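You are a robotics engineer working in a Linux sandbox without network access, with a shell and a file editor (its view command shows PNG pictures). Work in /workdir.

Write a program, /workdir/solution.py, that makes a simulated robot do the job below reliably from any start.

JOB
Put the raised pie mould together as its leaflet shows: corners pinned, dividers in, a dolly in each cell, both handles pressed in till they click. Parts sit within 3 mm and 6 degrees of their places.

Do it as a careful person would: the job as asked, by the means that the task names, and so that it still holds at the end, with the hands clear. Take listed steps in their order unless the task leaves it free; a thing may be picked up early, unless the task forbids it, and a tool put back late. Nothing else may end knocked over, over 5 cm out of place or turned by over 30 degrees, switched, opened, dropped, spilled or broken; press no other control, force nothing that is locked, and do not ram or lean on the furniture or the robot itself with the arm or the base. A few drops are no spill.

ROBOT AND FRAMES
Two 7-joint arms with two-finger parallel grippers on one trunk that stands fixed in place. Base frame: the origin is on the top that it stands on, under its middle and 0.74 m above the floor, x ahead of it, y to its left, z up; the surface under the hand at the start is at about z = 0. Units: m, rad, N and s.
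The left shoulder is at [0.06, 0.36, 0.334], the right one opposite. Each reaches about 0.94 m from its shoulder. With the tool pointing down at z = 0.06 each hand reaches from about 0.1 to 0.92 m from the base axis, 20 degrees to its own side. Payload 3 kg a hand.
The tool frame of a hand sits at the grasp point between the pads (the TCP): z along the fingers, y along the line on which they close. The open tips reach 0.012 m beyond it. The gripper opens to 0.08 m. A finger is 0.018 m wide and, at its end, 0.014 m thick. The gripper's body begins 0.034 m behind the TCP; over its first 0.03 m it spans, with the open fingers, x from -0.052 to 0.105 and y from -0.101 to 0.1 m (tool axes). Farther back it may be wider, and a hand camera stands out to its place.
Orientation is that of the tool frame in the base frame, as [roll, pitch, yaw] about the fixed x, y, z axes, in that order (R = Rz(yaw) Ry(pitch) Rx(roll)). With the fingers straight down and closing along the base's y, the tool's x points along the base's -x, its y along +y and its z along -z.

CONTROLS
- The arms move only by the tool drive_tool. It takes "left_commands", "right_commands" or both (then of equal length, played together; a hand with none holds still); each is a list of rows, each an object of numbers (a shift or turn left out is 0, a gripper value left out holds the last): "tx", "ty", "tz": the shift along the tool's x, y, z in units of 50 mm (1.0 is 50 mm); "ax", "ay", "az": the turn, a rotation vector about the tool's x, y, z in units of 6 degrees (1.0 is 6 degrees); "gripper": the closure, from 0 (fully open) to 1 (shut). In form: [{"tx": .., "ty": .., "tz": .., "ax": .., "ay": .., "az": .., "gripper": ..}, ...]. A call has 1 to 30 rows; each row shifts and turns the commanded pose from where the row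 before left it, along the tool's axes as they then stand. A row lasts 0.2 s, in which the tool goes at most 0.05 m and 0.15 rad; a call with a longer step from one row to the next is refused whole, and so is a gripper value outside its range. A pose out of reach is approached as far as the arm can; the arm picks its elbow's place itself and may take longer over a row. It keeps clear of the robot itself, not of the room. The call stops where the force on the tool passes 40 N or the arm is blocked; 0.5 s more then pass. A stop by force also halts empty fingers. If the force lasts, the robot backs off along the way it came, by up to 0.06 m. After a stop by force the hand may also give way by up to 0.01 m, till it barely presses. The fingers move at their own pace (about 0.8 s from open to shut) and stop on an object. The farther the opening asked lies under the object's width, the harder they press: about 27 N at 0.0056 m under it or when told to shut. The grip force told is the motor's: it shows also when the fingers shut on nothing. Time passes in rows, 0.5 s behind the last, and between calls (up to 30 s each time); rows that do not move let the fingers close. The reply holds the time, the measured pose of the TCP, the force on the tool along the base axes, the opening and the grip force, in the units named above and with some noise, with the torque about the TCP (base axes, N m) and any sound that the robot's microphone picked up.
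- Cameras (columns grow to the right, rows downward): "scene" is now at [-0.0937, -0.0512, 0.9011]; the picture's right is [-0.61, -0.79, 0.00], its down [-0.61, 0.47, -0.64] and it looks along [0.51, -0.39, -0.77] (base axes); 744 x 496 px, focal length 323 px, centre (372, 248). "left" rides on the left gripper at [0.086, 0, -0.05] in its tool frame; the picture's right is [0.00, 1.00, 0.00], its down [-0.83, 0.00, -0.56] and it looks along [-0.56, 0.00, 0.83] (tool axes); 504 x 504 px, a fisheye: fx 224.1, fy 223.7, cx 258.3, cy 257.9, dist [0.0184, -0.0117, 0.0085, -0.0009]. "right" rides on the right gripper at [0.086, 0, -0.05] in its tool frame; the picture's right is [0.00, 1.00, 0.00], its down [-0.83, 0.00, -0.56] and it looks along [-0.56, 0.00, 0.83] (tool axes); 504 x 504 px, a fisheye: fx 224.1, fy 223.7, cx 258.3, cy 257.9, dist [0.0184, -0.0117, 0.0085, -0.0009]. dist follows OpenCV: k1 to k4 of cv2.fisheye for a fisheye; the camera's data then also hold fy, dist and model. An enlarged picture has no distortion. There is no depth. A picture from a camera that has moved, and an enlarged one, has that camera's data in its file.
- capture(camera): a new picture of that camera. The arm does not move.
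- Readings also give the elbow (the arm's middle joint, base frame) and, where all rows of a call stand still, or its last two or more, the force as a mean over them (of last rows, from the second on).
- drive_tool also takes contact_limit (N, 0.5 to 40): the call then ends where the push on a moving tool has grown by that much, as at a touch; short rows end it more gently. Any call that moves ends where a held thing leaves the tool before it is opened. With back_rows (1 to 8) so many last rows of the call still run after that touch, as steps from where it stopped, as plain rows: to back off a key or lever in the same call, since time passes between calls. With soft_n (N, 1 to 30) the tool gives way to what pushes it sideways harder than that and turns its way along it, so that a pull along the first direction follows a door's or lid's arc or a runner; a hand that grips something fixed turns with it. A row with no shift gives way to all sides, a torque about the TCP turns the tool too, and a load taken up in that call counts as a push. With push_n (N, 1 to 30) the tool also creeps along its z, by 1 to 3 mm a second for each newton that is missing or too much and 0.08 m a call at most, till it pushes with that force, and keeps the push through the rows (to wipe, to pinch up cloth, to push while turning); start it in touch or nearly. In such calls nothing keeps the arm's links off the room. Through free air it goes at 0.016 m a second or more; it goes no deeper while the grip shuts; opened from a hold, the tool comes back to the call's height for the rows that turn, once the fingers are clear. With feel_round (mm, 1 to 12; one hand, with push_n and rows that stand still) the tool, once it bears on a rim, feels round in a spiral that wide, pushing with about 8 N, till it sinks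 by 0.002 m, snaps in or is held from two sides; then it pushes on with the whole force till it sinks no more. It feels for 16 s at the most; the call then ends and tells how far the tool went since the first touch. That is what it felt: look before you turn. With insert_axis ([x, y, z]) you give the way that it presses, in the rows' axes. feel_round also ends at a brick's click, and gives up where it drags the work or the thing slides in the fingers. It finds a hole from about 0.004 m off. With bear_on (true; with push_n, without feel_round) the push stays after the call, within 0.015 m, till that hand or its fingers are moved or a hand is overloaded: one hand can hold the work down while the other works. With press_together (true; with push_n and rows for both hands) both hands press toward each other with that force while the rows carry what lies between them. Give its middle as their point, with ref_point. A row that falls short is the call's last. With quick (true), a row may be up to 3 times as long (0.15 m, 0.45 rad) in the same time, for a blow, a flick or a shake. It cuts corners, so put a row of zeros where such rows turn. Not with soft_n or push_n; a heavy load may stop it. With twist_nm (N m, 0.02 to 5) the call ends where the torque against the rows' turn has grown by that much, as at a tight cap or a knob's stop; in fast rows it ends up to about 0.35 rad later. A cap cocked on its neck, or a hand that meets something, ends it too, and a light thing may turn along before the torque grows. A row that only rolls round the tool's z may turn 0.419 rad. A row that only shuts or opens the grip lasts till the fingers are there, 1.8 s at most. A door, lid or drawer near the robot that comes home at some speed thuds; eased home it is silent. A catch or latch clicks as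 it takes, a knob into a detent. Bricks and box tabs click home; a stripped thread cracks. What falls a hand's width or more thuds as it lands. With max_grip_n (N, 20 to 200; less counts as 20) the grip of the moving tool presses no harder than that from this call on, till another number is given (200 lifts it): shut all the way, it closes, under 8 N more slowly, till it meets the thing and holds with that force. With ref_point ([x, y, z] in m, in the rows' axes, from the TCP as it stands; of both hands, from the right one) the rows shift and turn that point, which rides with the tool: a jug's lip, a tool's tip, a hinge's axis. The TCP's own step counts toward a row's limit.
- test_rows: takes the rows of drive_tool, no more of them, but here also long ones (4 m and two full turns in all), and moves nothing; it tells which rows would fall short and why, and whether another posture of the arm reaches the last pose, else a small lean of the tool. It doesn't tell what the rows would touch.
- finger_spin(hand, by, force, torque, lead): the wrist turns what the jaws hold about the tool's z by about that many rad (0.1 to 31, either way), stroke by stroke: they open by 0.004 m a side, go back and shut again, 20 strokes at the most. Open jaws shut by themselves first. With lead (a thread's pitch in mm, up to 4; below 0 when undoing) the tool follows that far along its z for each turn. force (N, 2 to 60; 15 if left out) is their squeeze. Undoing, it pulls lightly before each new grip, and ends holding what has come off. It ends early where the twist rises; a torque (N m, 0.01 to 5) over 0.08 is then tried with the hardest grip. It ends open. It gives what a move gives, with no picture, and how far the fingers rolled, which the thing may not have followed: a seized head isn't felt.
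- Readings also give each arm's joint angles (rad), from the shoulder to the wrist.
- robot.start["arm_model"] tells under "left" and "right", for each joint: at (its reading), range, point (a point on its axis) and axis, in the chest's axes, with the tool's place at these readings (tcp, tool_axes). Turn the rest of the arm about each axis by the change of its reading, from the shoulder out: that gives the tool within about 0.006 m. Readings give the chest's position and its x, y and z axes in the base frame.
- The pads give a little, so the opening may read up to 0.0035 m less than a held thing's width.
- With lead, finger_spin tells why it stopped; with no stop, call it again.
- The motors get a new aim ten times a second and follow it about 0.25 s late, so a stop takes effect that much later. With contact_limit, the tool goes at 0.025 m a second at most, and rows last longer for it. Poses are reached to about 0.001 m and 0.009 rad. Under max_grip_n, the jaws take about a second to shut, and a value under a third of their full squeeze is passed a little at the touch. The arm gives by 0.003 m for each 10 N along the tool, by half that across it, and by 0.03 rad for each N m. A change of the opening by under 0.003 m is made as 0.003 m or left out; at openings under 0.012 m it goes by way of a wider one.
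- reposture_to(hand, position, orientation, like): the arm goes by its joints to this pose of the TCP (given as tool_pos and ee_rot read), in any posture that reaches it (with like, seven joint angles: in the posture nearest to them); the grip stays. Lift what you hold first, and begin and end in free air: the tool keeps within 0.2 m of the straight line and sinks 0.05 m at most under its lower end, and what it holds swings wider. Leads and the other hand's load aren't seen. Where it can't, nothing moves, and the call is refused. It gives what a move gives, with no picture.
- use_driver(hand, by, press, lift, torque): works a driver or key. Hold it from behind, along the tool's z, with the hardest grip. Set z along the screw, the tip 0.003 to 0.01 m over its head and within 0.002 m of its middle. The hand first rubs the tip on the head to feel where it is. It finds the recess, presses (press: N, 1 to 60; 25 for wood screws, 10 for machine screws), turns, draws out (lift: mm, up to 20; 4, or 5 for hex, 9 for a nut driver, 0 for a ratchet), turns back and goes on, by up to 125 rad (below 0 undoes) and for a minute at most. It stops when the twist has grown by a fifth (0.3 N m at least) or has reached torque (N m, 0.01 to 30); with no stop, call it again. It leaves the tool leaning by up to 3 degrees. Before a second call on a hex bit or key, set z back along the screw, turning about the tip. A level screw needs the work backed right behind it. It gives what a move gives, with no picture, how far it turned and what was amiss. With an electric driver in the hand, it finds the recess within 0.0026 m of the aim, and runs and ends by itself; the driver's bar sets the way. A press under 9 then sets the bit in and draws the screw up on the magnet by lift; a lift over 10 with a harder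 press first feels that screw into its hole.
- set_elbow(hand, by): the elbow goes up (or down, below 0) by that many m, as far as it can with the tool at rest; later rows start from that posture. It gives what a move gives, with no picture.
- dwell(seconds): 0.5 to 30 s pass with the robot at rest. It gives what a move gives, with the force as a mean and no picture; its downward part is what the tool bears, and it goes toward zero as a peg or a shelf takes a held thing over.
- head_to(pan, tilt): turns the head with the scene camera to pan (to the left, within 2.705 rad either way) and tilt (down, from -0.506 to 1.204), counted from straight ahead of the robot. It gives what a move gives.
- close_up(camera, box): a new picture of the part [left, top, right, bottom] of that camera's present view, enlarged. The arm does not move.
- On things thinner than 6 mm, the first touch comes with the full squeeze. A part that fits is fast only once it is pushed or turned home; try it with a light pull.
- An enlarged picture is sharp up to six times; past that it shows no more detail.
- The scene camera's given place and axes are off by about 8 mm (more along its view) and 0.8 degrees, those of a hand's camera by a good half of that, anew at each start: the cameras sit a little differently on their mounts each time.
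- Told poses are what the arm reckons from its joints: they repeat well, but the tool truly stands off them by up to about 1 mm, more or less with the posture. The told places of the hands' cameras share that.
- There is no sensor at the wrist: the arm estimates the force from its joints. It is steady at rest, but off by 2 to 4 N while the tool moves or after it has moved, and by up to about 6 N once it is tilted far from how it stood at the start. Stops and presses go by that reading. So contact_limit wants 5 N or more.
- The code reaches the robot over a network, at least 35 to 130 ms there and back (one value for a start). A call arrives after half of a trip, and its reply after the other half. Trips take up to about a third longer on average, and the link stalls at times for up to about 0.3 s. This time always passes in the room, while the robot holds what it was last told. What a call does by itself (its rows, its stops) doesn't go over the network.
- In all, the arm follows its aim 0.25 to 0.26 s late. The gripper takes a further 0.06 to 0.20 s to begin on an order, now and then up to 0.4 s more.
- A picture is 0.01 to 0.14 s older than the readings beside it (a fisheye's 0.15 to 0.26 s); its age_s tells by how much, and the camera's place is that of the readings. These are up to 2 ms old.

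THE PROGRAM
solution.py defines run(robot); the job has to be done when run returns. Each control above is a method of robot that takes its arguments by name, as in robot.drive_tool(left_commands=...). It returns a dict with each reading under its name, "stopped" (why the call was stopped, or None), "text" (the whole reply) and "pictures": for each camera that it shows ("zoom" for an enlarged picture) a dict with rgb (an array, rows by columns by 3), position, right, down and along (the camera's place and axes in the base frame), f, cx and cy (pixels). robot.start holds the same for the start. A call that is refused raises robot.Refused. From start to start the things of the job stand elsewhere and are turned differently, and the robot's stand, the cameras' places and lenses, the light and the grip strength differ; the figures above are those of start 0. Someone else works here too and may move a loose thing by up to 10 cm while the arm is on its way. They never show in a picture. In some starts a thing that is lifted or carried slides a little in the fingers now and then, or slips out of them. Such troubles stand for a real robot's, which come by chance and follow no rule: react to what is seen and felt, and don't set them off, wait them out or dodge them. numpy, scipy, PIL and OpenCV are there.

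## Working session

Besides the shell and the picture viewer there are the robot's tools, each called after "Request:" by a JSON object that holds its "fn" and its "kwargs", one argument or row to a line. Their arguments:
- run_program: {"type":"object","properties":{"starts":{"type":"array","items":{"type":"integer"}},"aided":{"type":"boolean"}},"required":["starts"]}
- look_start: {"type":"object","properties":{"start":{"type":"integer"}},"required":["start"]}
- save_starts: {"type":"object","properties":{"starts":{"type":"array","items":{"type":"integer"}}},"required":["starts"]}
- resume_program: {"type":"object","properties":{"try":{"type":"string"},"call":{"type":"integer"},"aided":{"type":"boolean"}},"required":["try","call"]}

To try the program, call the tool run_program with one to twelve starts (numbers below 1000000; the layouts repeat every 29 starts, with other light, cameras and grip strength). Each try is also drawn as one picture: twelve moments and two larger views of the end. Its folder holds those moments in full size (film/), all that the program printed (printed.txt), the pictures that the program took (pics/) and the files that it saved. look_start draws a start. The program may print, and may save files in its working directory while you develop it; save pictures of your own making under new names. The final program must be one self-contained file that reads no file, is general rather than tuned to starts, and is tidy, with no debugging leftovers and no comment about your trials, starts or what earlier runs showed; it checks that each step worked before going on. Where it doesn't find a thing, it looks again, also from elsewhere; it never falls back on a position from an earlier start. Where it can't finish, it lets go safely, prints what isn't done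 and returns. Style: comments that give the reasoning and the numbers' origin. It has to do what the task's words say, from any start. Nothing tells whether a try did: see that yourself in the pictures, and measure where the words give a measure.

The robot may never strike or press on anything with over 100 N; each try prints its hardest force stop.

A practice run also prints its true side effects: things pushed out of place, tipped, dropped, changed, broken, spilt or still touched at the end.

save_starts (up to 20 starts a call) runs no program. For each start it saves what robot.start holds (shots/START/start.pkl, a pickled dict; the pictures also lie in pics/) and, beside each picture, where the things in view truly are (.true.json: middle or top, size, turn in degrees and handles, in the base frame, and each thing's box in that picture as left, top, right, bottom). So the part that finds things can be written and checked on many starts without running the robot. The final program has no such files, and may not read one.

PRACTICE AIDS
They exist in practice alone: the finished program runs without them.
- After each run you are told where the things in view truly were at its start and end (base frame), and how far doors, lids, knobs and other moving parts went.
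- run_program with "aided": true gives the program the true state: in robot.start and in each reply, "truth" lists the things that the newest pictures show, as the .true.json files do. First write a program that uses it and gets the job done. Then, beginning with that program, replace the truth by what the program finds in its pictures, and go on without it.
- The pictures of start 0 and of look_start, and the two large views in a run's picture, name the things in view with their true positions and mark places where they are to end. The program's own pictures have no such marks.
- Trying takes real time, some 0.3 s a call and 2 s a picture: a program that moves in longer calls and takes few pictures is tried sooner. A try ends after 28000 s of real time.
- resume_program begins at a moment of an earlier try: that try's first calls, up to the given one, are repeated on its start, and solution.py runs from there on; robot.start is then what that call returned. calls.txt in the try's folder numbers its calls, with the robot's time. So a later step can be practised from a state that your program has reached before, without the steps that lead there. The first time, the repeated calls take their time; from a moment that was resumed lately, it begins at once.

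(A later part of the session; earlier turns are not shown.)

```bash
cd /workdir && cat src/a_head.py src/b_shape.py src/c_parts.py
```

```text
"""Put the raised pie mould together in the order of its leaflet.

The hand camera finds and measures every thing by fitting its drawn edges to the
pictures.  A small planner picks a grasp and an arm posture for each part, because the
kit lies close to the arm's own foot and to a wall.  Lengths are in metres, except in
the drawings of the parts, which are in millimetres.
"""
import collections
import copy
import functools
import itertools
import re

import cv2
import numpy as np
from scipy.linalg import eigvalsh
from scipy.ndimage import gaussian_filter, maximum_filter1d
from scipy.spatial import ConvexHull
from scipy.spatial.distance import cdist
from scipy.spatial.transform import Rotation

MM = 0.001
PI = np.pi
RNG = np.random.default_rng(0)


class Trouble(Exception):
    """A step did not work; the text says what was seen or felt."""


# ----------------------------------------------------------------------------- poses

def pose(shift=(0, 0, 0), turn=(0, 0, 0)):
    """4 x 4 pose from a shift and a rotation vector."""
    T = np.eye(4)
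    T[:3, :3] = cv2.Rodrigues(np.array(turn, float))[0]
    T[:3, 3] = shift
    return T


def flat(x=0.0, y=0.0, z=0.0, yaw=0.0):
    return pose((x, y, z), (0, 0, yaw))


def moved(x):
    return pose(x[:3], x[3:6])


def inv(T):
    out = np.eye(4)
    out[:3, :3] = T[:3, :3].T
    out[:3, 3] = -T[:3, :3].T @ T[:3, 3]
    return out


def apply(T, points):
    return points @ T[:3, :3].T + T[:3, 3]


def raised(T, by):
    return flat(z=by) @ T


def turn_of(T):
    return Rotation.from_matrix(T[:3, :3]).as_rotvec()


def yaw_of(T):
    return np.arctan2(T[1, 0], T[0, 0])


def tilt_of(T):
    return np.arccos(np.clip(T[2, 2], -1, 1))


def upright(T, height=0.0):
    """The pose without its tilt; the point at that height on its axis stays put."""
    return flat(*(T @ flat(z=height))[:3, 3], yaw_of(T)) @ flat(z=-height)


def on_table(T):
    return flat(*T[:2, 3], 0, yaw_of(T))


def norm(v):
    return np.sqrt((np.asarray(v) ** 2).sum(-1))


def unit(v):
    return v / np.maximum(norm(v), 1e-12)[..., None]


def apart(A, B):
    return norm(A[:3, 3] - B[:3, 3])


def wrap(angle, period=2 * PI):
    return (angle + period / 2) % period - period / 2


def hand_down(yaw, lean=0.0):
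    """Tool pointing down with its camera side heading to yaw; lean > 0 lifts the camera."""
    return flat(yaw=yaw) @ pose(turn=(PI, 0, 0)) @ pose(turn=(0, lean, 0))


# ---------------------------------------------------------------------------- shapes

class Shape:
    """A drawing of a thing: edges for the camera, convex solids for hiding and hitting."""

    STEP = 0.6  # mm between edge points; pictures thin them out to a few pixels

    def __init__(self):
        self.points = np.zeros((0, 3))
        self.along = np.zeros((0, 3))
        self.radius = np.zeros(0)  # not 0: the point lies on the axis of a rounded edge
        self.solids = []
        self.boxes = []

    def add(self, points, along, radius=0.0):
        self.points = np.vstack([self.points, points * MM])
        self.along = np.vstack([self.along, unit(along) + 0 * points])
        self.radius = np.r_[self.radius, np.full(len(points), radius * MM)]

    def line(self, a, b, radius=0.0):
        a, b = np.array(a, float), np.array(b, float)
        n = int(norm(b - a) / self.STEP + 0.43)
        t = (np.arange(1, n - 1) + 0.5) / n
        for r in ((radius, -radius) if radius else (0,)):
            self.add(a + t[:, None] * (b - a), b - a, r)

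    def loop(self, corners):
        for a, b in zip(corners, corners[1:] + corners[:1]):
            self.line(a, b)

    def frame(self, x, y, z, half_x, half_y):
        self.loop([(x + i * half_x, y + j * half_y, z)
                   for i, j in ((1, 1), (-1, 1), (-1, -1), (1, -1))])

    def ring(self, x, y, z, r):
        a = np.linspace(0, 2 * PI, int(2 * PI * r / self.STEP), endpoint=False)
        c, s = np.cos(a), np.sin(a)
        self.add(np.c_[x + r * c, y + r * s, z + 0 * a], np.c_[-s, c, 0 * a])

    def solid(self, corners):
        corners = np.array(corners, float) * MM
        self.solids.append(np.unique(ConvexHull(corners).equations.round(7), axis=0))
        self.boxes.append((corners.min(0), corners.max(0)))

    def block(self, xs, ys, zs):
        self.solid(list(itertools.product(xs, ys, zs)))

    def plate(self, half_outline, thickness):
        """Edges of a plate in the x-z plane, from the right half of its outline."""
        outline = half_outline + [(-x, z) for x, z in half_outline[::-1]]
        for y in (-thickness / 2, thickness / 2):
            self.loop([(x, y, z) for x, z in outline])
        for x, z in outline:
            self.line((x, -thickness / 2, z), (x, thickness / 2, z))

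    def slab(self, half_outline, thickness):
        self.solid([(i * x, j * thickness / 2, z)
                    for x, z in half_outline for i in (-1, 1) for j in (-1, 1)])

    def turned(self, x, profile):
        """A convex body of revolution about an upright axis, from its (radius, z) rims."""
        a = np.linspace(0, 2 * PI, 20, endpoint=False)
        for r, z in profile:
            self.ring(x, 0, z, r)
        for (r0, z0), (r1, z1) in zip(profile, profile[1:]):
            if r0 == r1:
                self.line((x, 0, z0), (x, 0, z1), r0)
        self.solid(np.vstack([np.c_[x + r * np.cos(a), r * np.sin(a), z + 0 * a]
                              for r, z in profile]))

    def rounded(self, half_x, half_y, z0, z1, r):
        """A box whose edges are rounded with radius r: only its outline shows."""
        core = np.array(list(itertools.product((r - half_x, half_x - r),
                                               (r - half_y, half_y - r), (z0 + r, z1 - r))))
        for a, b in itertools.combinations(core, 2):
            if np.count_nonzero(a != b) == 1:
                self.line(a, b, r)
        ball = unit(np.array([d for d in itertools.product((0, 1, 2), repeat=3) if any(d)]))
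        self.solid(np.vstack([c + r * ball * np.sign(c - core.mean(0)) for c in core]))

    def bounds(self):
        return np.min(self.boxes, (0, 1)), np.max(self.boxes, (0, 1))

    def corners(self):
        return np.array(list(itertools.product(*zip(*self.bounds()))))

    def hides(self, eye, points, grow):
        """Which lines from the eye to the points (own frame) pass through the solids."""
        hidden = np.zeros(len(points), bool)
        low, high = self.bounds() if self.solids else np.zeros((2, 3))
        beside = norm(np.cross(unit(points - eye), (low + high) / 2 - eye))
        if np.all(beside > norm(high - low) / 2):
            return hidden
        for planes in self.solids:
            start = planes[:, :3] @ eye + planes[:, 3] - grow
            rate = (points - eye) @ planes[:, :3].T
            t = -start / np.where(abs(rate) < 1e-12, 1e-12, rate)
            enter = np.where(rate <= -1e-12, t, 0).max(1, initial=0)
            leave = np.where(rate > -1e-12, t, 1).min(1, initial=1)
            hidden |= enter < leave
        return hidden



# -------------------------------------------------------------------------- drawings
# Sizes in mm, measured on the kit.  Each origin is the middle of the thing's underside.

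def draw_board(half_x, half_y, height):
    s = Shape()
    s.block((-half_x, half_x), (-half_y, half_y), (0, height))
    for k in (-1, 1):  # the corners are rounded, so the lines stop short of them
        s.line((5 - half_x, k * half_y, height), (half_x - 5, k * half_y, height))
        s.line((k * half_x, 5 - half_y, height), (k * half_x, half_y - 5, height))
    return s


def draw_base():
    s = draw_board(135.7, 49.85, 14)
    for k in (-1, 1):
        s.frame(0, k * 32, 14, 61.3, 3.3)
        s.frame(k * 90, 0, 14, 3.3, 19.3)
        s.frame(k * 120, 0, 14, 5.3, 16.3)
        s.ring(k * 90, 32, 14, 4.1)
        s.ring(k * 90, -32, 14, 4.1)
    return s


def draw_rack():
    s = draw_board(100, 110, 18)
    for k in (-1, 1):
        s.frame(0, 60 + k * 30, 18, 60.5, 2.4)
        s.frame(k * 56, -30, 18, 18.5, 2.4)
        s.frame(k * 56, -90, 18, 30.4, 2.1)
    return s


def draw_block():
    s = draw_board(65, 65, 32)
    for k in (-1, 1):
        s.ring(k * 22.4, -2, 32, 2.9)
        s.ring(k * 22.4, 43, 32, 2.9)
        s.frame(k * 41, -47, 32, 15.5, 4.6)
    return s


def draw_wall(outline, knuckle_x, knuckle_z):
    s = Shape()
    s.plate(outline, 3.9)
    s.slab(outline[:3], 3.9)
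    s.slab(outline[3:], 3.9)
    for x in (-knuckle_x, knuckle_x):
        s.turned(x, [(7.25, z) for z in knuckle_z])
        s.ring(x, 0, knuckle_z[1], 4.5)  # the funnel that takes the pin
    return s


def draw_short_wall():
    outline = [(16.5, 0), (18, 1.5), (18, 8), (23.65, 8), (23.65, 64.3), (19.8, 68)]
    return draw_wall(outline, 32, (8.3, 36.1))


def draw_long_wall():
    s = draw_wall([(58.5, 0), (60, 1.5), (60, 8), (79, 8), (82.2, 11.2), (82.2, 68)],
                  90, (37, 68))
    for x in (-32.7, -25.3, 25.3, 32.7):  # ribs for the dividers, on the -y face only
        s.block((x - 1.7, x + 1.7), (-5, -2), (8, 65))
        for side in (-1.7, 1.7):
            s.line((x + side, -5, 8), (x + side, -5, 63))
    return s


def draw_divider():
    s = Shape()
    outline = [(27.9, 0), (29.5, 1.6), (29.5, 56), (16, 56), (12.9, 78)]
    s.plate(outline, 2.9)
    s.slab(outline[:3], 2.9)
    s.slab(outline[3:], 2.9)
    return s


def draw_pin():
    s = Shape()
    s.turned(0, [(1.0, 0), (2.5, 2), (2.5, 67)])
    s.turned(0, [(7, 67), (7, 81), (5, 83)])
    return s


def draw_dolly():
    s = Shape()
    s.rounded(22.2, 22.2, 0.6, 51, 4.3)
    s.turned(0, [(8.85, 51), (8.85, 65.7)])
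    s.turned(0, [(8.85, 65.7), (13.4, 71), (13.4, 83.7), (8.1, 89.5)])
    return s


def draw_handle():
    s = Shape()
    s.rounded(23.9, 7.9, 8, 38, 3.5)
    tab = [(13.5, 0), (15, 1.5), (15, 8)]
    s.plate(tab, 8)
    s.slab(tab, 8)
    return s


def draw_leaflet():
    """From the middle of its lower edge; the sheet leans back on a wedge."""
    s = Shape()
    s.solid([(x, y, z) for x in (-210, 210) for y, z in ((0, 0), (190, 0), (190, 268), (0, 2))])
    s.line((-210, 0, 2), (210, 0, 2))
    for x in (-210, 210):
        s.line((x, 0, 2), (x, 95, 135))
    return s


def draw_finger():
    """In the tool's frame, with its pad's face at y = 0."""
    s = Shape()
    s.block((-8.9, 8.9), (0, 14.3), (-5.2, 10.3))
    slant = np.linspace((8.9, 8.15, 15.5, -5.2), (10, 18.1, 26.6, -24), 3)
    for ends in (slant[:2], slant[1:]):
        s.solid([(k * x, y, z) for k in (-1, 1) for x, *ys, z in ends for y in ys])
    s.block((-10, 10), (11, 27), (-40, -25))
    return s


def draw_hand_edges(gap):
    """What the hand's camera sees of the palm and of the fingers at that opening."""
    s = Shape()
    s.line((16.2, -80, -35.15), (16.2, 80, -35.15))
    edges = [((8.5, 1, 9.5), (8.5, 14, 9.5)), ((8.5, 1, -5.7), (8.5, 9.5, -5.7)),
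             ((-8.5, 1, -5.9), (-8.5, 8.5, -5.9)), ((8.5, 8.3, -5.7), (-8.5, 8.1, -5.9)),
             ((8.5, 9.4, -5), (8.5, 9.3, 10)), ((8.5, 14.5, -5), (8.5, 14.35, 9)),
             ((8.5, 7.5, -5.2), (10, 18.3, -24)), ((8.5, 15.25, -5.2), (10, 26.2, -24)),
             ((-8.5, 7.15, -5.2), (-9.7, 14.8, -18.4))]
    for ends, side in itertools.product(np.array(edges) + (0, gap / MM / 2, 0), (-1, 1)):
        s.line(*ends * (1, side, 1))
    return s


def draw_palm():
    s = Shape()
    for half, zs in ((21, (-46, -34)), (25, (-65, -46)), (32, (-118, -65))):
        s.block((-half, half), (-104, 104), zs)
    s.block((-52, -24), (-17, 17), (-83, -45))     # plug
    s.block((-32, 32), (-92, 92), (-158, -118))    # cable and wrist buttons
    return s


def draw_camera():
    s = Shape()
    s.block((74, 113), (-14, 14), (-86, -49))
    s.block((28, 80), (-7, 7), (-105, -70))        # bracket
    return s


BASE, RACK, BLOCK = draw_base(), draw_rack(), draw_block()
LEAFLET, LEAFLET_SLOPE = draw_leaflet(), np.arctan2(266, 190)
FINGER, PALM, CAMERA = draw_finger(), draw_palm(), draw_camera()


# A way to take a part.  floor: height on the part down to which the fingertips go; the deeper,
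# the farther a part can slide before it is lost.  width: between the pads.  heading: of the
# tool's x in degrees, None for any.  shift: along that heading.  slant: of the line on which
# the fingers close; with it, the tips go 4 mm beyond the floor.
Hold = collections.namedtuple("Hold", "floor width heading shift slant cost", defaults=(0,) * 4)


class Kind:
    """A sort of part.

    turns:  in how many turns about the upright it fits its place; None for any
    gates:  heights above its place at which it has to meet a slot, a hole or a groove
    wobble: by how many mrad it may turn in a slot, about its own x, y and z
    places: (x, y, z, yaw in degrees) on the base, from the leaflet's plan
    sunk:   how deep it stands in its place, so that no finger can hold it below that
    """

    def __init__(self, name, shape, holds, turns, gates, wobble, places, sunk=0):
        self.name, self.shape, self.holds, self.turns = name, shape, holds, turns
        self.gates, self.sunk = np.array(gates) * MM, sunk * MM
        self.play = (0.8, 0.8, 0.5, *wobble)
        self.places = [in_mm(*place) for place in places]


def in_mm(x, y, z, yaw=0):
    return flat(x * MM, y * MM, z * MM, np.radians(yaw))


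SHORT = Kind("short wall", draw_short_wall(),
             [Hold(42, 4), Hold(48, 4), Hold(42, 47.3, 90, cost=3)], turns=2, gates=[8],
             wobble=(30, 3, 15), places=[(90, 0, 6, 90), (-90, 0, 6, 90)])
LONG = Kind("long wall", draw_long_wall(),
            [Hold(42, 4), Hold(48, 4), Hold(42, 4, 0, 45), Hold(42, 4, 0, -45)], turns=1,
            gates=[32, 8], wobble=(30, 2, 8), places=[(0, 32, 6, 0), (0, -32, 6, 180)])
PIN = Kind("pin", draw_pin(), [Hold(60, 14, None)], turns=None, gates=[67], wobble=(25, 25, 0),
           places=[(x, y, 7) for x in (90, -90) for y in (32, -32)], sunk=67)
DIVIDER = Kind("divider", draw_divider(),
               [Hold(51, 3), Hold(60, 3), Hold(40, 59, 90, cost=5)], turns=2, gates=[60],
               wobble=(30, 3, 12), places=[(29, 0, 14, 90), (-29, 0, 14, 90)])
# The knob's two cones face each other at 0.72 rad: held so, the hand fits into a corner.
DOLLY = Kind("dolly", draw_dolly(),
             [Hold(63, 27, None), Hold(71, 27, None),
              Hold(78, 28, None, 0, 0.72), Hold(78, 28, None, 0, -0.72)], turns=4, gates=[78],
             wobble=(3, 3, 30), places=[(0, 0, 14), (59, 0, 14), (-59, 0, 14)])
# Beside the short wall there is room only for fingers that hold a handle by its ends.
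HANDLE = Kind("handle", draw_handle(),
              [Hold(12, 48, 90), Hold(17, 48, 90), Hold(22, 48, 90), Hold(24, 48, 90, 4),
               Hold(24, 48, 90, -4), Hold(12, 16), Hold(20, 16)], turns=2, gates=[8],
              wobble=(5, 3, 25), places=[(120, 0, 6, 90), (-120, 0, 6, 90)])
ORDER = (SHORT, LONG, PIN, DIVIDER, DOLLY, HANDLE)

# The slots and holes of the two wooden holders in which the kit stands.
IN_RACK = ([(LONG, in_mm(0, y, 10)) for y in (30, 90)]
           + [(SHORT, in_mm(x, -30, 10)) for x in (-56, 56)]
           + [(DIVIDER, in_mm(x, -90, 9)) for x in (-56, 56)])
IN_BLOCK = ([(PIN, in_mm(x, y, 6)) for x in (-22.4, 22.4) for y in (-2, 43)]
            + [(HANDLE, in_mm(x, -47, 24)) for x in (-41, 41)])

TABLE = Shape()
TABLE.block((-2000, 2000), (-2000, 2000), (-100, 0))
```

```bash
cd /workdir && cat src/i_job.py
```

```text
# ------------------------------------------------------------------------------- job

# How far a fit may stray: (x, y, z in mm, turns in mrad).
STEADY = (0.7, 0.7, 0.5, 2, 2, 5)
SLID = (0.8, 0.8, 2.5, 10, 10, 5)
TWISTED = (1, 1, 1, 50, 50, 20)

TOUCH = 8  # N; the force reading wanders by up to 4 N in a move
# The slots' bevels take in a part from 1.3 mm off; each new attempt aims a little elsewhere.
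NUDGES = np.array([(0, 0), (0, 0), (1, 0), (-1, 0), (0, 1), (0, -1)]) * 1.2 * MM


class Job:
    def __init__(self, robot):
        self.arm, idle = Arm(robot, "right"), Arm(robot, "left")
        self.arm.other, idle.other = idle, self.arm
        self.scene = Scene()
        _state['scene'] = self.scene  #dev
        self.over = None     # the pose from which the hand last came down
        self.lost = None     # a part that is not where it should be
        self.bar = SURE      # support below which a thing counts as moved

    @property
    def held(self):
        return next(iter(self.scene.riders(self.arm)), None)

    # ---- getting about

    def room(self):
        load = (self.held.shape, self.held.local) if self.held else None
        return Room(self.scene, self.arm, self.arm.gap, self.held, load)

    def travel(self, q):
        self.over = None
        for posture in Route(self.room(), self.arm.q, q).find():
            self.arm.go(posture)
        self.over = self.arm.aim

    def visit(self, poses):
        """Go to the handiest of some poses of the tool; False if the arm reaches none."""
        room = self.room()
        q = np.vstack([self.arm.postures(T) for T in poses])
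        if len(q):
            cost = strain(room, q) + 0.2 * norm(q - self.arm.q) + abs(q[:, 2])
            cost[room.for_hand(self.arm.chain(q)[:, 8]) < 0.02] = np.inf
            if np.isfinite(cost.min()):
                self.travel(q[cost.argmin()])
                return True
        return False

    def approach(self, T):
        """Go down to T: quickly above the tallest things, then feeling the way."""
        arm = self.arm
        quick = backed(T, max(0.108 - self.room().hand.lowest(T[None])[0], 0.004))
        free = quick[2, 3] > arm.aim[2, 3] - 0.015 or arm.line(quick)
        if not (free and arm.line(T, contact_limit=TOUCH)):
            raise Trouble("the hand met something on its way down")
        if apart(arm.tool, T) > 0.004:
            raise Trouble("the arm fell short")

    def lower(self, T, point, close):
        """Go down to T so that a point of the tool ends close to its line; False at a touch.

        The joints' friction leaves a miss that hardly changes while the way stays the same.
        So the hand steps aside first, and always arrives from above.
        """
        arm, aim = self.arm, T
        for _ in range(4):
            lag = (apply(arm.aim, point) - apply(arm.tool, point))[:2]
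            aim = flat(*0.6 * (lag - (aim - T)[:2, 3])) @ aim
            above = backed(aim, max(apart(arm.aim, aim), 0.006))
            if not arm.line(above, aim, contact_limit=TOUCH):
                return False
            miss = apply(T, point) - apply(arm.tool, point)
            note('      miss', (miss * 1000).round(1), 'lag', (lag * 1000).round(1), (turn_of(inv(T) @ arm.tool) * 1000).round(), arm.force)
            if norm(miss) > 0.005:
                raise Trouble("the arm fell short")
            if norm(miss[:2]) < close:
                break
        return True

    def rise(self):
        """Go back up to the height from which the hand came."""
        arm = self.arm
        if self.over is not None and self.over[2, 3] > arm.aim[2, 3] + 0.002:
            steep = (backed(arm.aim, 1) - arm.aim)[2, 3]
            if not arm.line(backed(arm.aim, (self.over - arm.aim)[2, 3] / steep)):
                self.feel_grip()
                raise Trouble("the hand was stopped on its way up")

    # ---- looking

    def overview(self, again):
        """Whole pictures from above the table; the second time from other sides."""
        views = []
        for y in (-0.42, -0.18, 0.08) if not again else (0.0, -0.3, -0.46, -0.7):
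            views += self.picture_from_above(y, again)
        return views

    def picture_from_above(self, y, again=False):
        # 0.34 m up the hand is above the leaflets, and the camera sees the table's whole depth.
        poses = [flat(0.42, y, 0.34) @ hand_down(PI, 0.3)]
        if again:
            poses = [flat(x, y, 0.28) @ hand_down(yaw, 0.4)
                     for x in (0.3, 0.38) for yaw in (-PI / 2, 0, PI / 2)]
        ready = self.visit(poses) and (self.arm.calibrated or self.arm.calibrate())
        return [self.arm.look()] if ready else []

    def survey(self):
        """Find whatever is not known yet, or no longer where it was."""
        scene, views = self.scene, []
        for again in (False, True):
            views += self.overview(again)
            if not views:
                continue
            if scene.side is UNSEEN:
                scene.side = TopView(views).table_side() or UNSEEN
            if scene.side is not UNSEEN and scene.side < -0.73 and not again:
                views += self.picture_from_above(-0.6)
            missing = self.find_all(TopView(views, self.held))
            if not missing and scene.side is not UNSEEN:
                return
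        raise Trouble(f"the {missing or 'edge of the table'} is not to be seen")

    def find_all(self, top):
        """Bring the scene up to date from a top view; returns the name of what is missing."""
        scene = self.scene
        for thing in scene.things[:]:
            if not thing.holder and not thing.astray and thing is not self.lost:
                fit = scene.measure_on_table(thing, top.nearest(thing.pose))
                if fit.support > (SURE if thing.shape is not LEAFLET else 0):
                    thing.put(on_table(fit.pose), None)
                elif not scene.find(thing, top, True):
                    return thing.name
        while self.unseen:
            thing, kit = self.unseen[0]
            group = [thing] + [Thing(kind.name, kind.shape, T, thing, kind) for kind, T in kit]
            scene.things += group
            if not scene.find(thing, top, False):
                del scene.things[-len(group):]
                if thing.shape is not LEAFLET or not scene.things:  # the other kit's may be far off
                    return thing.name
            elif thing.shape is LEAFLET:  # it leans on the back wall
                scene.back = min(scene.back, thing.corners()[:, 0].max())
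            elif thing is scene.rack:     # the last of this kit towards the other one
                scene.left = thing.corners()[:, 1].max() + 0.02
            del self.unseen[0]
        if self.lost and not self.seek(self.lost, top):
            return self.lost.name
        self.lost = None
        return None

    def seek(self, part, top):
        """Find a part that has left the fingers: in a slot, in its place or on the table."""
        scene = self.scene
        spots = [(scene.base, T) for T in scene.open_places(part.kind)]
        spots += [spot for spot in free_spots(scene, part) if spot[0]]
        fits, last = [], part.pose
        for holder, T in spots:
            part.put(holder.pose @ T, None)
            fits.append((scene.measure(part, top.nearest(part.pose), part.kind.play).support, holder, T))
        support, holder, T = max(fits, key=lambda row: row[0])
        if support > SURE:
            part.put(holder.pose @ T, holder)
            return True
        part.put(on_table(last), None)
        return part.kind is DOLLY and scene.find(part, top, True)

    def prepare(self):
        """Park the left arm, find the kit and measure where the hand's camera sits."""
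        arm, idle, scene = self.arm, self.arm.other, self.scene
        if abs(idle.q - REST).max() > 0.3:
            for q in np.r_[idle.q[0], -0.3, 0, 2.1, 0, 1.3, idle.q[6]], REST:  # draw in, then swing
                for posture in Route(Room(scene, idle, idle.gap), idle.q, q).find():
                    idle.go(posture)
        self.survey()

    def locate(self, thing):
        """Measure anew, from above, where a thing stands on the table; returns the picture."""
        view = self.arm.look(thing.corners())
        if not thing.astray:
            thing.put(on_table(thing.pose), None)
        fit = self.scene.measure_on_table(thing, [view])
        if fit.support < self.bar:  # what stands in it has some play
            fit = self.scene.measure_on_table(thing, [view], alone=True)
        if fit.support < self.bar:
            raise Trouble(f"the {thing.name} is not where it was")
        thing.put(fit.pose, None)
        return view

    def feel_grip(self):
        if self.held and self.arm.gap < 0.5 * self.held.width:
            raise Trouble(f"the {self.held.name} has slipped out of the fingers")

    def see_grip(self, view):
        """Measure how the held part sits in the fingers: as it was taken, slid down or twisted.

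        Seen edge-on, a plate fits the picture in many poses.  So the pose in which it was
        taken is given up only for one that fits clearly better.
        """
        arm, part = self.arm, self.held
        self.feel_grip()

        def fit(down, spread):
            part.put(arm.tool @ part.taken @ flat(z=-down), arm)
            pads = pose((arm.tool - part.pose)[:3, 3]) @ part.pose
            return self.scene.measure(part, [view], spread, pads)

        tilt = 12 if part.kind is PIN else 4  # flat pads align all but a pin's short head
        best = fit(0, (0.6, 0.6, 0.7, tilt, tilt, 5))
        others = [fit(down, SLID) for down in (0.003, 0.008, 0.013, 0.018)] + [fit(0, TWISTED)]
        other = max(others, key=lambda f: f.support - 0.04 * (f is others[-1]))
        if other.support > best.support + 0.09:
            best, part.taken = other, inv(arm.tool) @ other.pose
            note('   SLID', others.index(other), (other.x * 1000).round(1))
        part.put(best.pose, arm)

    # ---- moving a part

    def grasp(self, plan):
        """Shut the fingers on a part."""
        arm, scene, part = self.arm, self.scene, plan.part
        arm.open_to(plan.width + TAKE_PLAY)
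        self.travel(plan.over_part)
        self.locate(part.holder or part)

        def grip():  # the pads set upright a part that leans in its slot
            return (part.pose if part.astray else upright(part.pose, plan.grip[2, 3])) @ plan.grip

        self.approach(backed(grip(), 0.028))
        view = arm.look(part.corners())
        fit = (scene.measure(part, [view], part.kind.play) if part.holder
               else scene.measure_on_table(part, [view]))
        if fit.support < self.bar - (0.15 if part.holder else 0.05):
            raise Trouble(f"the {part.name} is not under the fingers")
        slot = part.local
        part.put(fit.pose, part.holder)
        T, part.local = grip(), slot if part.holder else part.local
        if not self.lower(T, np.zeros(3), 0.0012):
            raise Trouble(f"the fingers met something at the {part.name}")
        arm.open_to(0)
        note('   gap', arm.gap, arm.force)
        if not -0.0035 < arm.gap - plan.width < 0.003 or arm.gap < 0.0015:
            raise Trouble(f"the fingers shut to {arm.gap / MM:.1f} mm on the {part.name}")
        return fit.pose

    def take(self, plan):
        arm, part = self.arm, plan.part
        stood = self.grasp(plan)
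        miss = inv(arm.tool) @ stood @ plan.grip
        # The pads draw the part into their middle plane; within that it stays as it stood.
        part.taken = pose(miss[:3, 3] * [1, 0, 1], turn_of(miss) * [0, 1, 0]) @ inv(plan.grip)
        part.put(arm.tool @ part.taken, arm)
        part.width, part.astray = plan.width, False
        if not arm.line(backed(arm.aim, 0.028), contact_limit=25):  # a pin stands 26 mm deep
            raise Trouble(f"the {part.name} did not come out freely")
        self.rise()
        self.feel_grip()

    def insert(self, plan, nudge):
        """Lower the held part into its place; True if it went all the way."""
        arm, scene, part, holder = self.arm, self.scene, plan.part, plan.holder

        def goal(above):
            return pose_of(holder) @ plan.place @ flat(*nudge, above) @ inv(part.local)

        def height():
            self.feel_grip()
            return (part.pose - pose_of(holder) @ plan.place)[2, 3]

        def look_down(by):
            view = arm.look(np.vstack([part.corners(), part.corners() - [0, 0, by]]))
            self.see_grip(view)
            return view

        gates = part.kind.gates if holder else [0.008]
        look_down(0.015)
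        above = self.locate(holder) if holder else None
        self.approach(goal(gates[0] + 0.009))
        view = look_down(height())
        if holder:  # by its own edges: what stands in it has half a millimetre of play
            holder.put(scene.measure(holder, [above, view], STEADY, alone=True).pose, None)
        if not all(self.lower(goal(gate + 0.003), part.local[:3, 3], 0.0007) for gate in gates):
            note('   seat', (inv(pose_of(holder) @ plan.place) @ part.pose)[:3, 3] * 1000, arm.force)
            return False
        short = early(part.kind, inv(part.local))
        if short:
            return arm.line(raised(arm.aim, short - height()), contact_limit=TOUCH)
        # The hand aims 4 mm too deep: only a part that bears on its seat holds it back.
        for force in (TOUCH, 2 * TOUCH):
            arm.line(raised(arm.aim, min(0.004 - height(), -0.001)),
                     *[raised(arm.aim, -height() - k * MM) for k in (-2, 0, 2, 4)], contact_limit=force)
            # Part way in, a push takes it off the bevel; a divider would wedge between the walls.
            if not 0.002 < height() < gates[-1] - 0.002 or part.kind is DIVIDER:
                break
            note('   binds', height())
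        note('   seat', (inv(pose_of(holder) @ plan.place) @ part.pose)[:3, 3] * 1000, arm.force)
        seated = -0.0028 < height() < 0.0035
        arm.line(arm.tool)
        return seated

    def press(self):
        """Push down by 2 mm (7 N) at a time till a handle clicks; a catch takes up to 25 N."""
        arm, before = self.arm, self.arm.clicks
        for _ in range(9):
            if arm.clicks > before or arm.force[2] > 30 or not arm.line(raised(arm.aim, -0.002)):
                break
            note('   press', arm.tool[2, 3], arm.force, arm.clicks)
        arm.line(arm.tool)
        return arm.clicks > before

    def let_go(self, width):
        self.arm.open_to(width + PUT_PLAY)
        if not self.arm.line(backed(self.arm.aim, 0.03), step=0.008):
            raise Trouble("the fingers caught on something")

    def put(self, plan):
        arm, scene, part = self.arm, self.scene, plan.part
        clicks, in_base = arm.clicks, plan.holder is scene.base
        for nudge in NUDGES:
            self.travel(plan.over_place)
            if self.insert(plan, nudge) or arm.clicks > clicks:
                break
            arm.line(raised(arm.aim, 0.01), contact_limit=25)
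            self.rise()
        else:
            raise Trouble(f"the {part.name} does not go into its place")
        part.home = not (part.kind is HANDLE and in_base) or arm.clicks > clicks or self.press()
        short = early(part.kind, inv(part.local))
        part.put(pose_of(plan.holder) @ plan.place, plan.holder)
        self.let_go(plan.width)
        seen = False
        if not short:
            fit = scene.measure(part, [arm.look(part.corners())], part.kind.play)
            seen = fit.support > LIKELY and norm(fit.x[:3]) < 0.003 and norm(fit.x[3:]) < np.radians(6)
        if in_base and not (seen and part.home):
            if abs(self.press_on_top(part)) > 0.0025:
                self.lost = part
                raise Trouble(f"the {part.name} does not sit in its place")
        self.rise()

    def press_on_top(self, part):
        """Press a part down with the shut fingertips; returns how far too high it stands."""
        arm = self.arm
        arm.open_to(0)
        edges = apply(arm.aim, np.array([(-8.9, 0, 10.3), (8.9, 0, 10.3)]) * MM)
        top = apply(part.pose, part.shape.bounds()[1] * [0, 0, 1])
        T = pose(top - edges[edges[:, 2].argmin()]) @ arm.aim
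        arm.line(raised(T, (arm.aim - T)[2, 3]), raised(T, -0.005), contact_limit=TOUCH)
        part.home = part.home or self.press()
        note('   patted', (arm.tool - T)[2, 3], arm.force)
        return (arm.tool - T)[2, 3]

    def tow(self, plan):
        """Drag the base by a part that stands in it."""
        arm, base = self.arm, self.scene.base
        self.grasp(plan)
        start, end = on_table(base.pose), inv(base.pose) @ plan.place
        held = inv(start) @ arm.aim
        path = tow_path(start, np.r_[end[:2, 3], 0, yaw_of(end)])
        free = arm.line(*[T @ held for T in path], contact_limit=20)
        note('   towed', arm.force, arm.gap, arm.tool[:3, 3] - arm.aim[:3, 3])
        arm.line(arm.tool)
        base.put(on_table(arm.tool @ inv(held)), None)
        self.let_go(plan.width)
        self.rise()
        self.locate(base)
        if not free:
            raise Trouble("the base did not slide freely")

    # ---- the whole

    def recover(self, trouble):
        """Get the hand clear after a step that went wrong, and look at the table anew."""
        print(f"Starting a step again: {trouble}.")
        note('TROUBLE', trouble)
        arm, part = self.arm, self.held
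        arm.line(arm.aim)
        if part and arm.gap < 0.5 * part.width:
            part.put(part.pose, None)
            self.lost = part
        elif not part:
            arm.open_to(arm.gap + PUT_PLAY)
        self.rise()
        self.survey()

    def persist(self, step):
        """Do a step; after trouble look again and repeat it, with less trust in the first look."""
        self.bar = SURE
        for attempt in range(5):
            try:
                if attempt:
                    self.recover(trouble)
                return step()
            except (Trouble, self.arm.robot.Refused) as error:
                trouble, self.bar = error, max(self.bar - 0.06, 0.3)
        raise Trouble(trouble)

    def move_part(self, kind):
        if not self.scene.loose(kind):
            return None
        plan = plan_next(self.scene, self.arm, kind)
        if not plan:
            raise Trouble(f"the hand has no way to move a {kind.name}")
        note('MOVE', kind.name, plan.holder and plan.holder.name, plan.place[:2, 3], 'cost %.1f lean %.2f' % (plan.cost, np.arcsin(plan.grip[2, 0])), plan.over_part.round(1), plan.over_place.round(1), 't', _state['time'])
        if not self.held:
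            self.take(plan)
        self.put(plan)
        return plan.part

    def make_room(self, part):
        plan = plan_tow(self.scene, self.arm, part)
        if plan:
            self.tow(plan)

    def assemble(self):
        scene = self.scene
        self.unseen = [(Thing("leaflet", LEAFLET, np.eye(4)), []) for _ in range(2)]
        self.unseen += [(scene.base, []), (scene.rack, IN_RACK), (scene.block, IN_BLOCK)]
        self.unseen += [(Thing(DOLLY.name, DOLLY.shape, np.eye(4), None, DOLLY), []) for _ in range(3)]
        self.persist(self.prepare)
        for kind in ORDER:
            while scene.loose(kind):
                part = self.persist(lambda: self.move_part(kind))
                if kind in (SHORT, LONG, HANDLE) and len(scene.loose(kind)) == 1 and part and part.holder is scene.base:
                    self.persist(lambda: self.make_room(part))
        self.picture_from_above(-0.3)


def run(robot):
    Job(robot).assemble()
```

```bash
cd /workdir && cat src/d_view.py src/e_scene.py
```

```text
# -------------------------------------------------------------------------- pictures

class View:
    """One picture, the pose of its camera and the (shape, pose) pairs of the hand in it."""

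    def __init__(self, picture, camera, hand=()):
        self.data, self.camera, self.hand = picture, camera, list(hand)
        self.rgb = np.asarray(picture["rgb"])
        # Ratios of brightness do not depend on the light; the 12 keeps grain in the dark low.
        self.log = np.log(self.rgb.astype(np.float32) + 12)
        self.fisheye = picture.get("model") == "fisheye"

    def pixels(self, P):
        """Pixel places of points given in the camera's frame."""
        d = self.data
        if self.fisheye:
            r = np.hypot(P[..., 0], P[..., 1]) + 1e-12
            angle = np.arctan2(r, P[..., 2])
            scale = angle * np.polyval([*d["dist"][::-1], 1], np.minimum(angle, 1.6) ** 2) / r
        else:
            scale = 1 / np.maximum(P[..., 2], 1e-6)
        centre = [d["cx"] - 0.5, d["cy"] - 0.5]  # arrays count from a pixel's middle
        return P[..., :2] * scale[..., None] * [d["f"], d.get("fy", d["f"])] + centre

    def shows(self, uv, rim=4):
        size = np.array(self.rgb.shape[1::-1])
        inside = np.all((uv > rim) & (uv < size - 1 - rim), -1)
        if self.fisheye:  # the lens draws a disc of 254 px radius
            inside &= norm(uv - [self.data["cx"], self.data["cy"]]) < 252 - rim
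        return inside


def seen_edges(view, shape, T, screens):
    """Edge points of a shape (T: shape to camera) that the view shows, 3 px or more apart."""
    eye = inv(T)[:3, 3]
    points = shape.points + shape.radius[:, None] * unit(np.cross(shape.along, shape.points - eye))
    uv = view.pixels(apply(T, points))
    run = view.pixels(apply(T, points + shape.along * Shape.STEP * MM)) - uv
    length = np.minimum(norm(run), 3) * view.shows(uv)
    keep = np.flatnonzero(np.diff(np.floor(np.cumsum(length) / 3), prepend=0))
    keep = keep[~shape.hides(eye, points[keep], -0.1 * MM)]
    for screen, S in screens:
        keep = keep[~screen.hides(inv(S)[:3, 3], apply(inv(S) @ T, points[keep]), 0.7 * MM)]
    return points[keep], uv[keep], unit(run[keep])


def edge_strength(view, uv, run, reach, taps):
    """Contrast across the drawn edges, from -reach to +reach pixels off them."""
    pitch = reach / (taps // 2)
    blur = max(0.6, 0.6 * float(np.median(pitch)))
    image = cv2.GaussianBlur(view.log, (0, 0), blur)
    steps = (np.arange(taps + 2) - taps // 2 - 1) * pitch[:, None]
    across = uv[:, None] + steps[..., None] * (run[:, None, ::-1] * [-1, 1])
    profile = 0
    for side in (-1.5, 0, 1.5):
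        at = (across + side * run[:, None]).astype(np.float32)
        profile = profile + cv2.remap(image, at, None, cv2.INTER_CUBIC,
                                      borderMode=cv2.BORDER_REPLICATE) / 3
    slope = norm(profile[:, 2:] - profile[:, :-2]) / (2 * pitch[:, None])
    return slope * np.hypot(blur, 0.8)


class Fit:
    """Fits numbers x (0 = as expected) so that drawn edges fall on edges in the pictures.

    Each sight is (view, shape, place, screens): place(x) is the shape's pose in the camera's
    frame, screens are the (shape, pose) pairs that may hide it.  spread says how far each
    number may be off.  support is the share of the drawn edges that were found, in the
    direction where it is least: a thing that has slid along its long edges keeps those.
    """

    TAPS = 41
    FAINT = 0.035  # contrast at which an edge counts half; grain and wood stay below it

    def __init__(self, sights, spread):
        self.sights = sights
        self.spread = np.array(spread, float)
        self.x = np.zeros(len(spread))
        self.support, self.count = 0.0, 0
        width = 1.0
        while width > 0.02 and self.search(width) > 6:
            width *= 0.4
        for _ in range(3):
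            self.settle()

    def gather(self, width):
        """Per edge point: pixels moved per unit of x, reach in pixels, contrasts, direction."""
        out = []
        for view, shape, place, screens in self.sights:
            points, uv, run = seen_edges(view, shape, place(self.x), screens)
            if len(points):
                normal = run[:, ::-1] * [-1, 1]
                J = np.stack([((view.pixels(apply(place(self.x + d), points)) - uv) * normal).sum(1)
                              for d in 1e-6 * np.eye(len(self.x))], 1) / 1e-6
                reach = np.clip(2.5 * width * norm(J * self.spread), 5, 150)
                out.append((J, reach, edge_strength(view, uv, run, reach, self.TAPS), run))
        return [np.concatenate(column) for column in zip(*out)] if out else None

    def search(self, width):
        """Try many x at once and take the best; returns the reach in pixels that it had."""
        data = self.gather(width)
        if data is None:
            return 0
        # The few edges across a thin plate get as much say as the many along it.
        run = data[3]
        say = np.cumsum((run @ np.linalg.inv(run.T @ run + 8 * np.eye(2)) * run).sum(1))
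        J, reach, contrast, _ = (a[np.searchsorted(say, np.linspace(0, say[-1], 400))] for a in data)
        half = self.TAPS // 2
        crest = contrast / (maximum_filter1d(contrast, 5, axis=1) + 1e-9)
        merit = crest ** 2 * contrast ** 2 / (contrast ** 2 + (2 * self.FAINT) ** 2)
        merit[:, [0, -1]] = merit.mean(1, keepdims=True)
        best, cloud = np.zeros((1, len(self.x))), width * self.spread
        for count in (3000, 1500, 700, 400):
            tries = best[RNG.integers(len(best), size=count)]
            tries = np.vstack([best, tries + RNG.normal(size=tries.shape) * cloud])
            tap = np.clip(np.rint(tries @ (J.T * half / reach)).astype(int) + half, 0, 2 * half)
            score = merit[np.arange(len(J)), tap].mean(1)
            score -= 0.003 * (((self.x + tries) / self.spread) ** 2).sum(1)
            best, cloud = tries[np.argsort(-score)[:24]], cloud * 0.4
        self.x = self.x + best[0]
        return np.percentile(reach, 75)

    def settle(self):
        """Least squares on the nearest crests of contrast, to a fraction of a pixel."""
        data = self.gather(0)
        if data is None:
            return
        J, reach, contrast, run = data
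        left, mid, right = contrast[:, :-2], contrast[:, 1:-1], contrast[:, 2:]
        merit = ((mid > left) & (mid >= right)) * mid ** 2 / (mid ** 2 + self.FAINT ** 2)
        tap = np.arange(1, self.TAPS - 1) - self.TAPS // 2
        tap = tap + np.clip((right - left) / np.maximum(2 * (2 * mid - left - right), 1e-9), -1, 1)
        where = tap * reach[:, None] / (self.TAPS // 2)
        rows, step = np.arange(len(J)), 0 * self.x
        prior = 3 / self.spread ** 2  # neighbours on an edge err alike: three count as one
        for gate in (2.0, 1.5, 1.0, 1.0):
            off = where - (J @ step)[:, None]
            near = merit * np.exp(-0.5 * (off / gate) ** 2)
            pick = near.argmax(1)
            weight = near[rows, pick]
            H = (J.T * weight) @ J + np.diag(prior)
            step = np.linalg.solve(H, (J.T * weight) @ where[rows, pick] - prior * self.x)
        self.x = self.x + step
        found = (merit * mid)[rows, pick] / (contrast.max(1) + 1e-9)
        found *= np.exp(-0.5 * (off[rows, pick] / 0.7) ** 2)
        self.support = eigvalsh((run.T * found) @ run, run.T @ run + np.eye(2))[0]
        self.count = len(J)

# ----------------------------------------------------------------------------- scene

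# A fit's support is 0.5 to 0.7 where the thing is, and 0.2 to 0.35 where it is not.
SURE, LIKELY = 0.45, 0.37
UNSEEN = -1.0


class Thing:
    """A shape at a pose.  It moves with its holder: the rack, block, base or hand."""

    def __init__(self, name, shape, T, holder=None, kind=None):
        self.name, self.shape, self.kind = name, shape, kind
        self.width = None    # between the pads, while it is held
        self.taken = None    # its pose in the hand as the fingers shut, or after a slide
        self.astray = False  # a part that stands neither on the table nor down in a slot
        self.home = False    # down in its place and, if a handle, clicked in
        self.put(T, holder)

    def put(self, T, holder):
        self.holder = holder
        self.local = inv(pose_of(holder)) @ T

    @property
    def pose(self):
        return pose_of(self.holder) @ self.local

    def corners(self):
        return apply(self.pose, self.shape.corners())


def pose_of(holder):
    return holder.pose if holder else np.eye(4)


class TopView:
    """The table from above, on a grid, at any height; made from several pictures."""

    CELL = 0.003
    XS, YS = np.arange(-0.1, 0.8, CELL), np.arange(-1.0, 0.7, CELL)

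    def __init__(self, views, load=None):
        self.views = views
        self.clear = np.ones(views[0].rgb.shape[:2], np.uint8)
        if load:  # a part in the hand covers the same pixels in every picture
            uv = views[-1].pixels(apply(inv(views[-1].camera) @ load.pose, load.shape.points))
            cv2.fillConvexPoly(self.clear, cv2.convexHull(uv.astype(np.int32)), 0)
            self.clear = cv2.erode(self.clear, np.ones((21, 21)))
        self.layers = {}

    def layer(self, cue, z):
        """A cue at height z (mm), as a mean in which the nearest cameras count most."""
        if (cue, z) not in self.layers:
            grid = np.stack(np.meshgrid(self.XS, self.YS, z * MM, indexing="ij"), -1)[:, :, 0]
            total, weights = 0, 1.0
            for view in self.views:
                P = apply(inv(view.camera), grid)
                uv = view.pixels(P).astype(np.float32)
                # Most of a picture is grey table: its median takes out light and colour cast.
                grey = np.median(view.log[40:300, 100:400], (0, 1))
                image = cv2.remap(view.log, uv, None, cv2.INTER_LINEAR) - grey
                weight = view.shows(uv, 6) * cv2.remap(self.clear, uv, None, 0) / norm(P) ** 5
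                total, weights = total + weight * getattr(self, cue)(image), weights + weight
            self.layers[cue, z] = gaussian_filter(total / weights, 0.7)
        return self.layers[cue, z]

    @staticmethod
    def wood(image):
        return np.clip((image[..., 0] - image[..., 2] - 0.15) / 0.3, 0, 1)

    @staticmethod
    def light(image):
        return np.clip(image.mean(2), -0.6, 0.6)

    @staticmethod
    def edge(image):
        """+1 on an edge along x, -1 on one along y: twice its heading, as a complex number."""
        gx, gy = np.gradient(image, axis=(0, 1))
        doubled = ((gy - 1j * gx) ** 2).mean(2)
        return doubled / (abs(doubled) + 0.04 ** 2)

    def scan(self, probes, yaws, allowed):
        """Yield score and pose where a pattern of (cue, weight, z, points) probes fits best."""
        best = np.full(allowed.shape, -9, np.float32)
        heading = np.zeros(allowed.shape)
        pad, (rows, columns) = 90, allowed.shape
        for yaw in yaws:
            score = np.zeros_like(best)
            for cue, weight, z, points in probes:
                spin = np.exp(-2j * yaw) if cue == "edge" else 1
                field = (self.layer(cue, z) * spin).real * weight / len(points)
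                field = np.pad(field.astype(np.float32), pad)
                cells = points * MM @ flat(yaw=yaw)[:2, :2].T / self.CELL
                for i, j in np.rint(cells).astype(int) + pad:
                    score += field[i:i + rows, j:j + columns]
            heading[score > best] = yaw
            best = np.maximum(best, score)
        best[~allowed] = -9
        while best.max() > 0:
            i, j = np.unravel_index(best.argmax(), best.shape)
            yield best[i, j], flat(self.XS[i], self.YS[j], 0, heading[i, j])
            best[max(i - 5, 0):i + 6, max(j - 5, 0):j + 6] = -9

    def table_side(self):
        """y of the table's right edge: the one long line along x beyond the arm's foot."""
        score = self.layer("edge", 0).real[(self.XS > 0.08) & (self.XS < 0.6)].mean(0)
        score[self.YS > FOOT[1, 3] - 0.15] = 0
        note('side', self.YS[score.argmax()].round(3), score.max().round(2))
        return self.YS[score.argmax()] if score.max() > 0.25 else None

    def nearest(self, T):
        return sorted(self.views, key=lambda view: apart(view.camera, T))[:2]

    def inside(self, T, low, high):
        grid = np.stack(np.meshgrid(self.XS, self.YS, 0, indexing="ij"), -1)[:, :, 0]
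        P = apply(inv(T), grid)
        return np.all((P > low) & (P < high), -1)


def rim(half_x, half_y, count):
    """Points round a rectangle."""
    t = np.linspace(-1, 1, count, endpoint=False)
    one = np.ones(count)
    return np.c_[np.r_[t, one, -t, -one] * half_x, np.r_[-one, t, one, -t] * half_y]


def level_edges(items, z, weights):
    """Probes for the edges at height z (mm) that run along x and along y."""
    points = np.vstack([apply(T, shape.points) for shape, T in items]) / MM
    along = np.vstack([shape.along @ T[:3, :3].T for shape, T in items])
    found = [points[(abs(points[:, 2] - z) < 1) & (abs(along[:, k]) > 0.9), :2] for k in (0, 1)]
    return [("edge", sign * weight, z, spots[::len(spots) // 40 + 1])
            for sign, weight, spots in zip((1, -1), weights, found) if weight and len(spots)]


def pattern(shape, riders):
    """How to search the top view for a shape: its probes and the headings to try."""
    if shape is LEAFLET:  # its white margin against the darker table; it faces the robot
        probes = [("light", sign, 3, np.c_[np.linspace(-200, 200, 16), np.full(16, 2 + 6 * sign)])
                  for sign in (1, -1)]
        for z, sign in itertools.product((25, 50, 85), (1, -1)):
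            x, y = 210 - 6 * sign, z / np.tan(LEAFLET_SLOPE)
            probes.append(("light", sign / 3, z, np.array([(x, y), (-x, y)])))
        return probes, np.arange(-0.4, 0.4, 0.02) - PI / 2
    if shape is DOLLY.shape:  # wood within its knob and body, none round them
        rings = ((0.5, 85, 6), (0.3, 50, 16), (0.2, 3, 16), (-0.3, 85, 26), (-0.4, 50, 30),
                 (-0.3, 3, 30))
        return [("wood", w, z, rim(r, r, 3)) for w, z, r in rings], np.arange(0, PI / 2, 0.13)
    x, y, z = np.rint(shape.bounds()[1] / MM)
    items = [(shape, np.eye(4))] + [(part.shape, part.local) for part in riders]
    wall_tops = level_edges(items, z + 60, (0.5, 0))
    if shape is BASE:
        return level_edges(items[:1], z, (0.7, 0.7)) + wall_tops, np.arange(0, 2 * PI, 0.04)
    probes = [("wood", 0.6, z, rim(x - 6, y - 6, 5)), ("wood", 0.4, z, rim(0.57 * x, 0.57 * y, 2)),
              ("wood", -0.5, z, rim(x + 6, y + 6, 4)), ("wood", -0.5, 3, rim(x + 6, y + 6, 4))]
    for part in riders:  # black handles and brass heads tell the block's front from its back
        if part.kind in (HANDLE, PIN):
            weight, height = (-0.2, 50) if part.kind is HANDLE else (0.03, 85)
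            probes.append(("wood", weight, height, part.local[None, :2, 3] / MM))
    return probes + level_edges(items[:1], z, (0.15, 0.15)) + wall_tops, np.arange(0, 2 * PI, 0.05)


class Scene:
    """What is known of the table."""

    def __init__(self):
        self.things = []
        self.base, self.rack, self.block = (
            Thing(name, shape, np.eye(4))
            for name, shape in (("base", BASE), ("rack", RACK), ("block", BLOCK)))
        self.side = UNSEEN  # y of the table's right edge; the room's wall stands just beyond it
        self.back = 1.0   # x of the wall behind the table
        self.left = 0.8   # y from which on the other kit lies

    def riders(self, holder):
        return [thing for thing in self.things if thing.holder is holder]

    def imagine(self):
        """A copy of the scene in which things can be moved about, and each thing's twin in it."""
        later, twin = copy.copy(self), {thing: copy.copy(thing) for thing in self.things}
        later.things, later.base = list(twin.values()), twin[self.base]
        for thing in later.things:
            thing.holder = twin.get(thing.holder, thing.holder)
        return later, twin

    def loose(self, kind):
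        return [part for part in self.things if part.kind is kind and part.holder is not self.base]

    def open_places(self, kind):
        """Empty places on the base, the farthest from the arm's foot first."""
        taken = [part.local for part in self.riders(self.base) if part.kind is kind]
        places = [T for T in kind.places if all(apart(T, other) > 0.02 for other in taken)]
        return sorted(places, key=lambda T: -apart(self.base.pose @ T, FOOT))

    def screens(self, view, member):
        """What may hide a thing in a picture."""
        return view.hand + [(other.shape, inv(view.camera) @ other.pose)
                            for other in self.things if other is not member]

    def measure(self, thing, views, spread, pivot=None, alone=False):
        """Fit a thing's pose.  spread: (x, y, z in mm, turns in mrad) in the pivot's frame."""
        pivot = thing.pose if pivot is None else pivot
        members, sights = [thing] + ([] if alone else self.riders(thing)), []
        for view, member in itertools.product(views, members):
            A, B = inv(view.camera) @ pivot, inv(pivot) @ member.pose
            sights.append((view, member.shape, lambda x, A=A, B=B: A @ moved(x) @ B,
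                           self.screens(view, member)))
        fit = Fit(sights, np.maximum(spread, 1e-3) * 0.001)
        fit.pose = pivot @ moved(fit.x) @ inv(pivot) @ thing.pose
        note('   fit', thing.name, 'held' * (type(thing.holder).__name__ == 'Arm') + 'alone' * alone, (fit.x * 1000).round(1), 'sup %.2f n %d' % (fit.support, fit.count))
        return fit

    def measure_on_table(self, thing, views, far=3, alone=False):
        """Fit a thing that may have slid on the table by some mm."""
        swing = 0.7 * far / abs(thing.shape.corners()[:, :2]).max()  # as far at its ends
        return self.measure(thing, views, (far, far, 0.7, 2, 2, swing),
                            flat(*thing.corners().mean(0)[:2]), alone)

    def find(self, thing, top, known):
        """Put a thing where the top view shows it; False if it is nowhere to be seen.

        A thing that is known already is sought round its last place and heading.
        """
        probes, yaws = pattern(thing.shape, self.riders(thing))
        before, allowed = thing.pose, top.inside(np.eye(4), -2, (2, self.left + 0.1, 2))
        if known:
            allowed &= top.inside(on_table(before), -0.16, 0.16)
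            yaws = yaws if thing.kind else yaws[abs(wrap(yaws - yaw_of(before))) < 1.2]
        for other in self.things:
            if other is not thing and not other.holder:
                low, high = other.shape.bounds()
                allowed &= ~top.inside(other.pose, low - 0.018, high + 0.018)
        best = 0, None
        for score, T in itertools.islice(top.scan(probes, yaws, allowed), 5):
            thing.put(T, None)
            fit = self.measure_on_table(thing, top.nearest(T), 4)
            note('      score %.2f' % score)
            likely = fit.support > LIKELY or thing.shape is LEAFLET  # that is drawn only roughly
            if likely and score + fit.support > max(best[0], 1.05):
                best = score + fit.support, on_table(fit.pose)
        thing.put(best[1] if best[0] else before, None)
        note('find', thing.name, best[0], thing.pose[:2, 3], np.degrees(yaw_of(thing.pose)))
        return best[0] > 0
```

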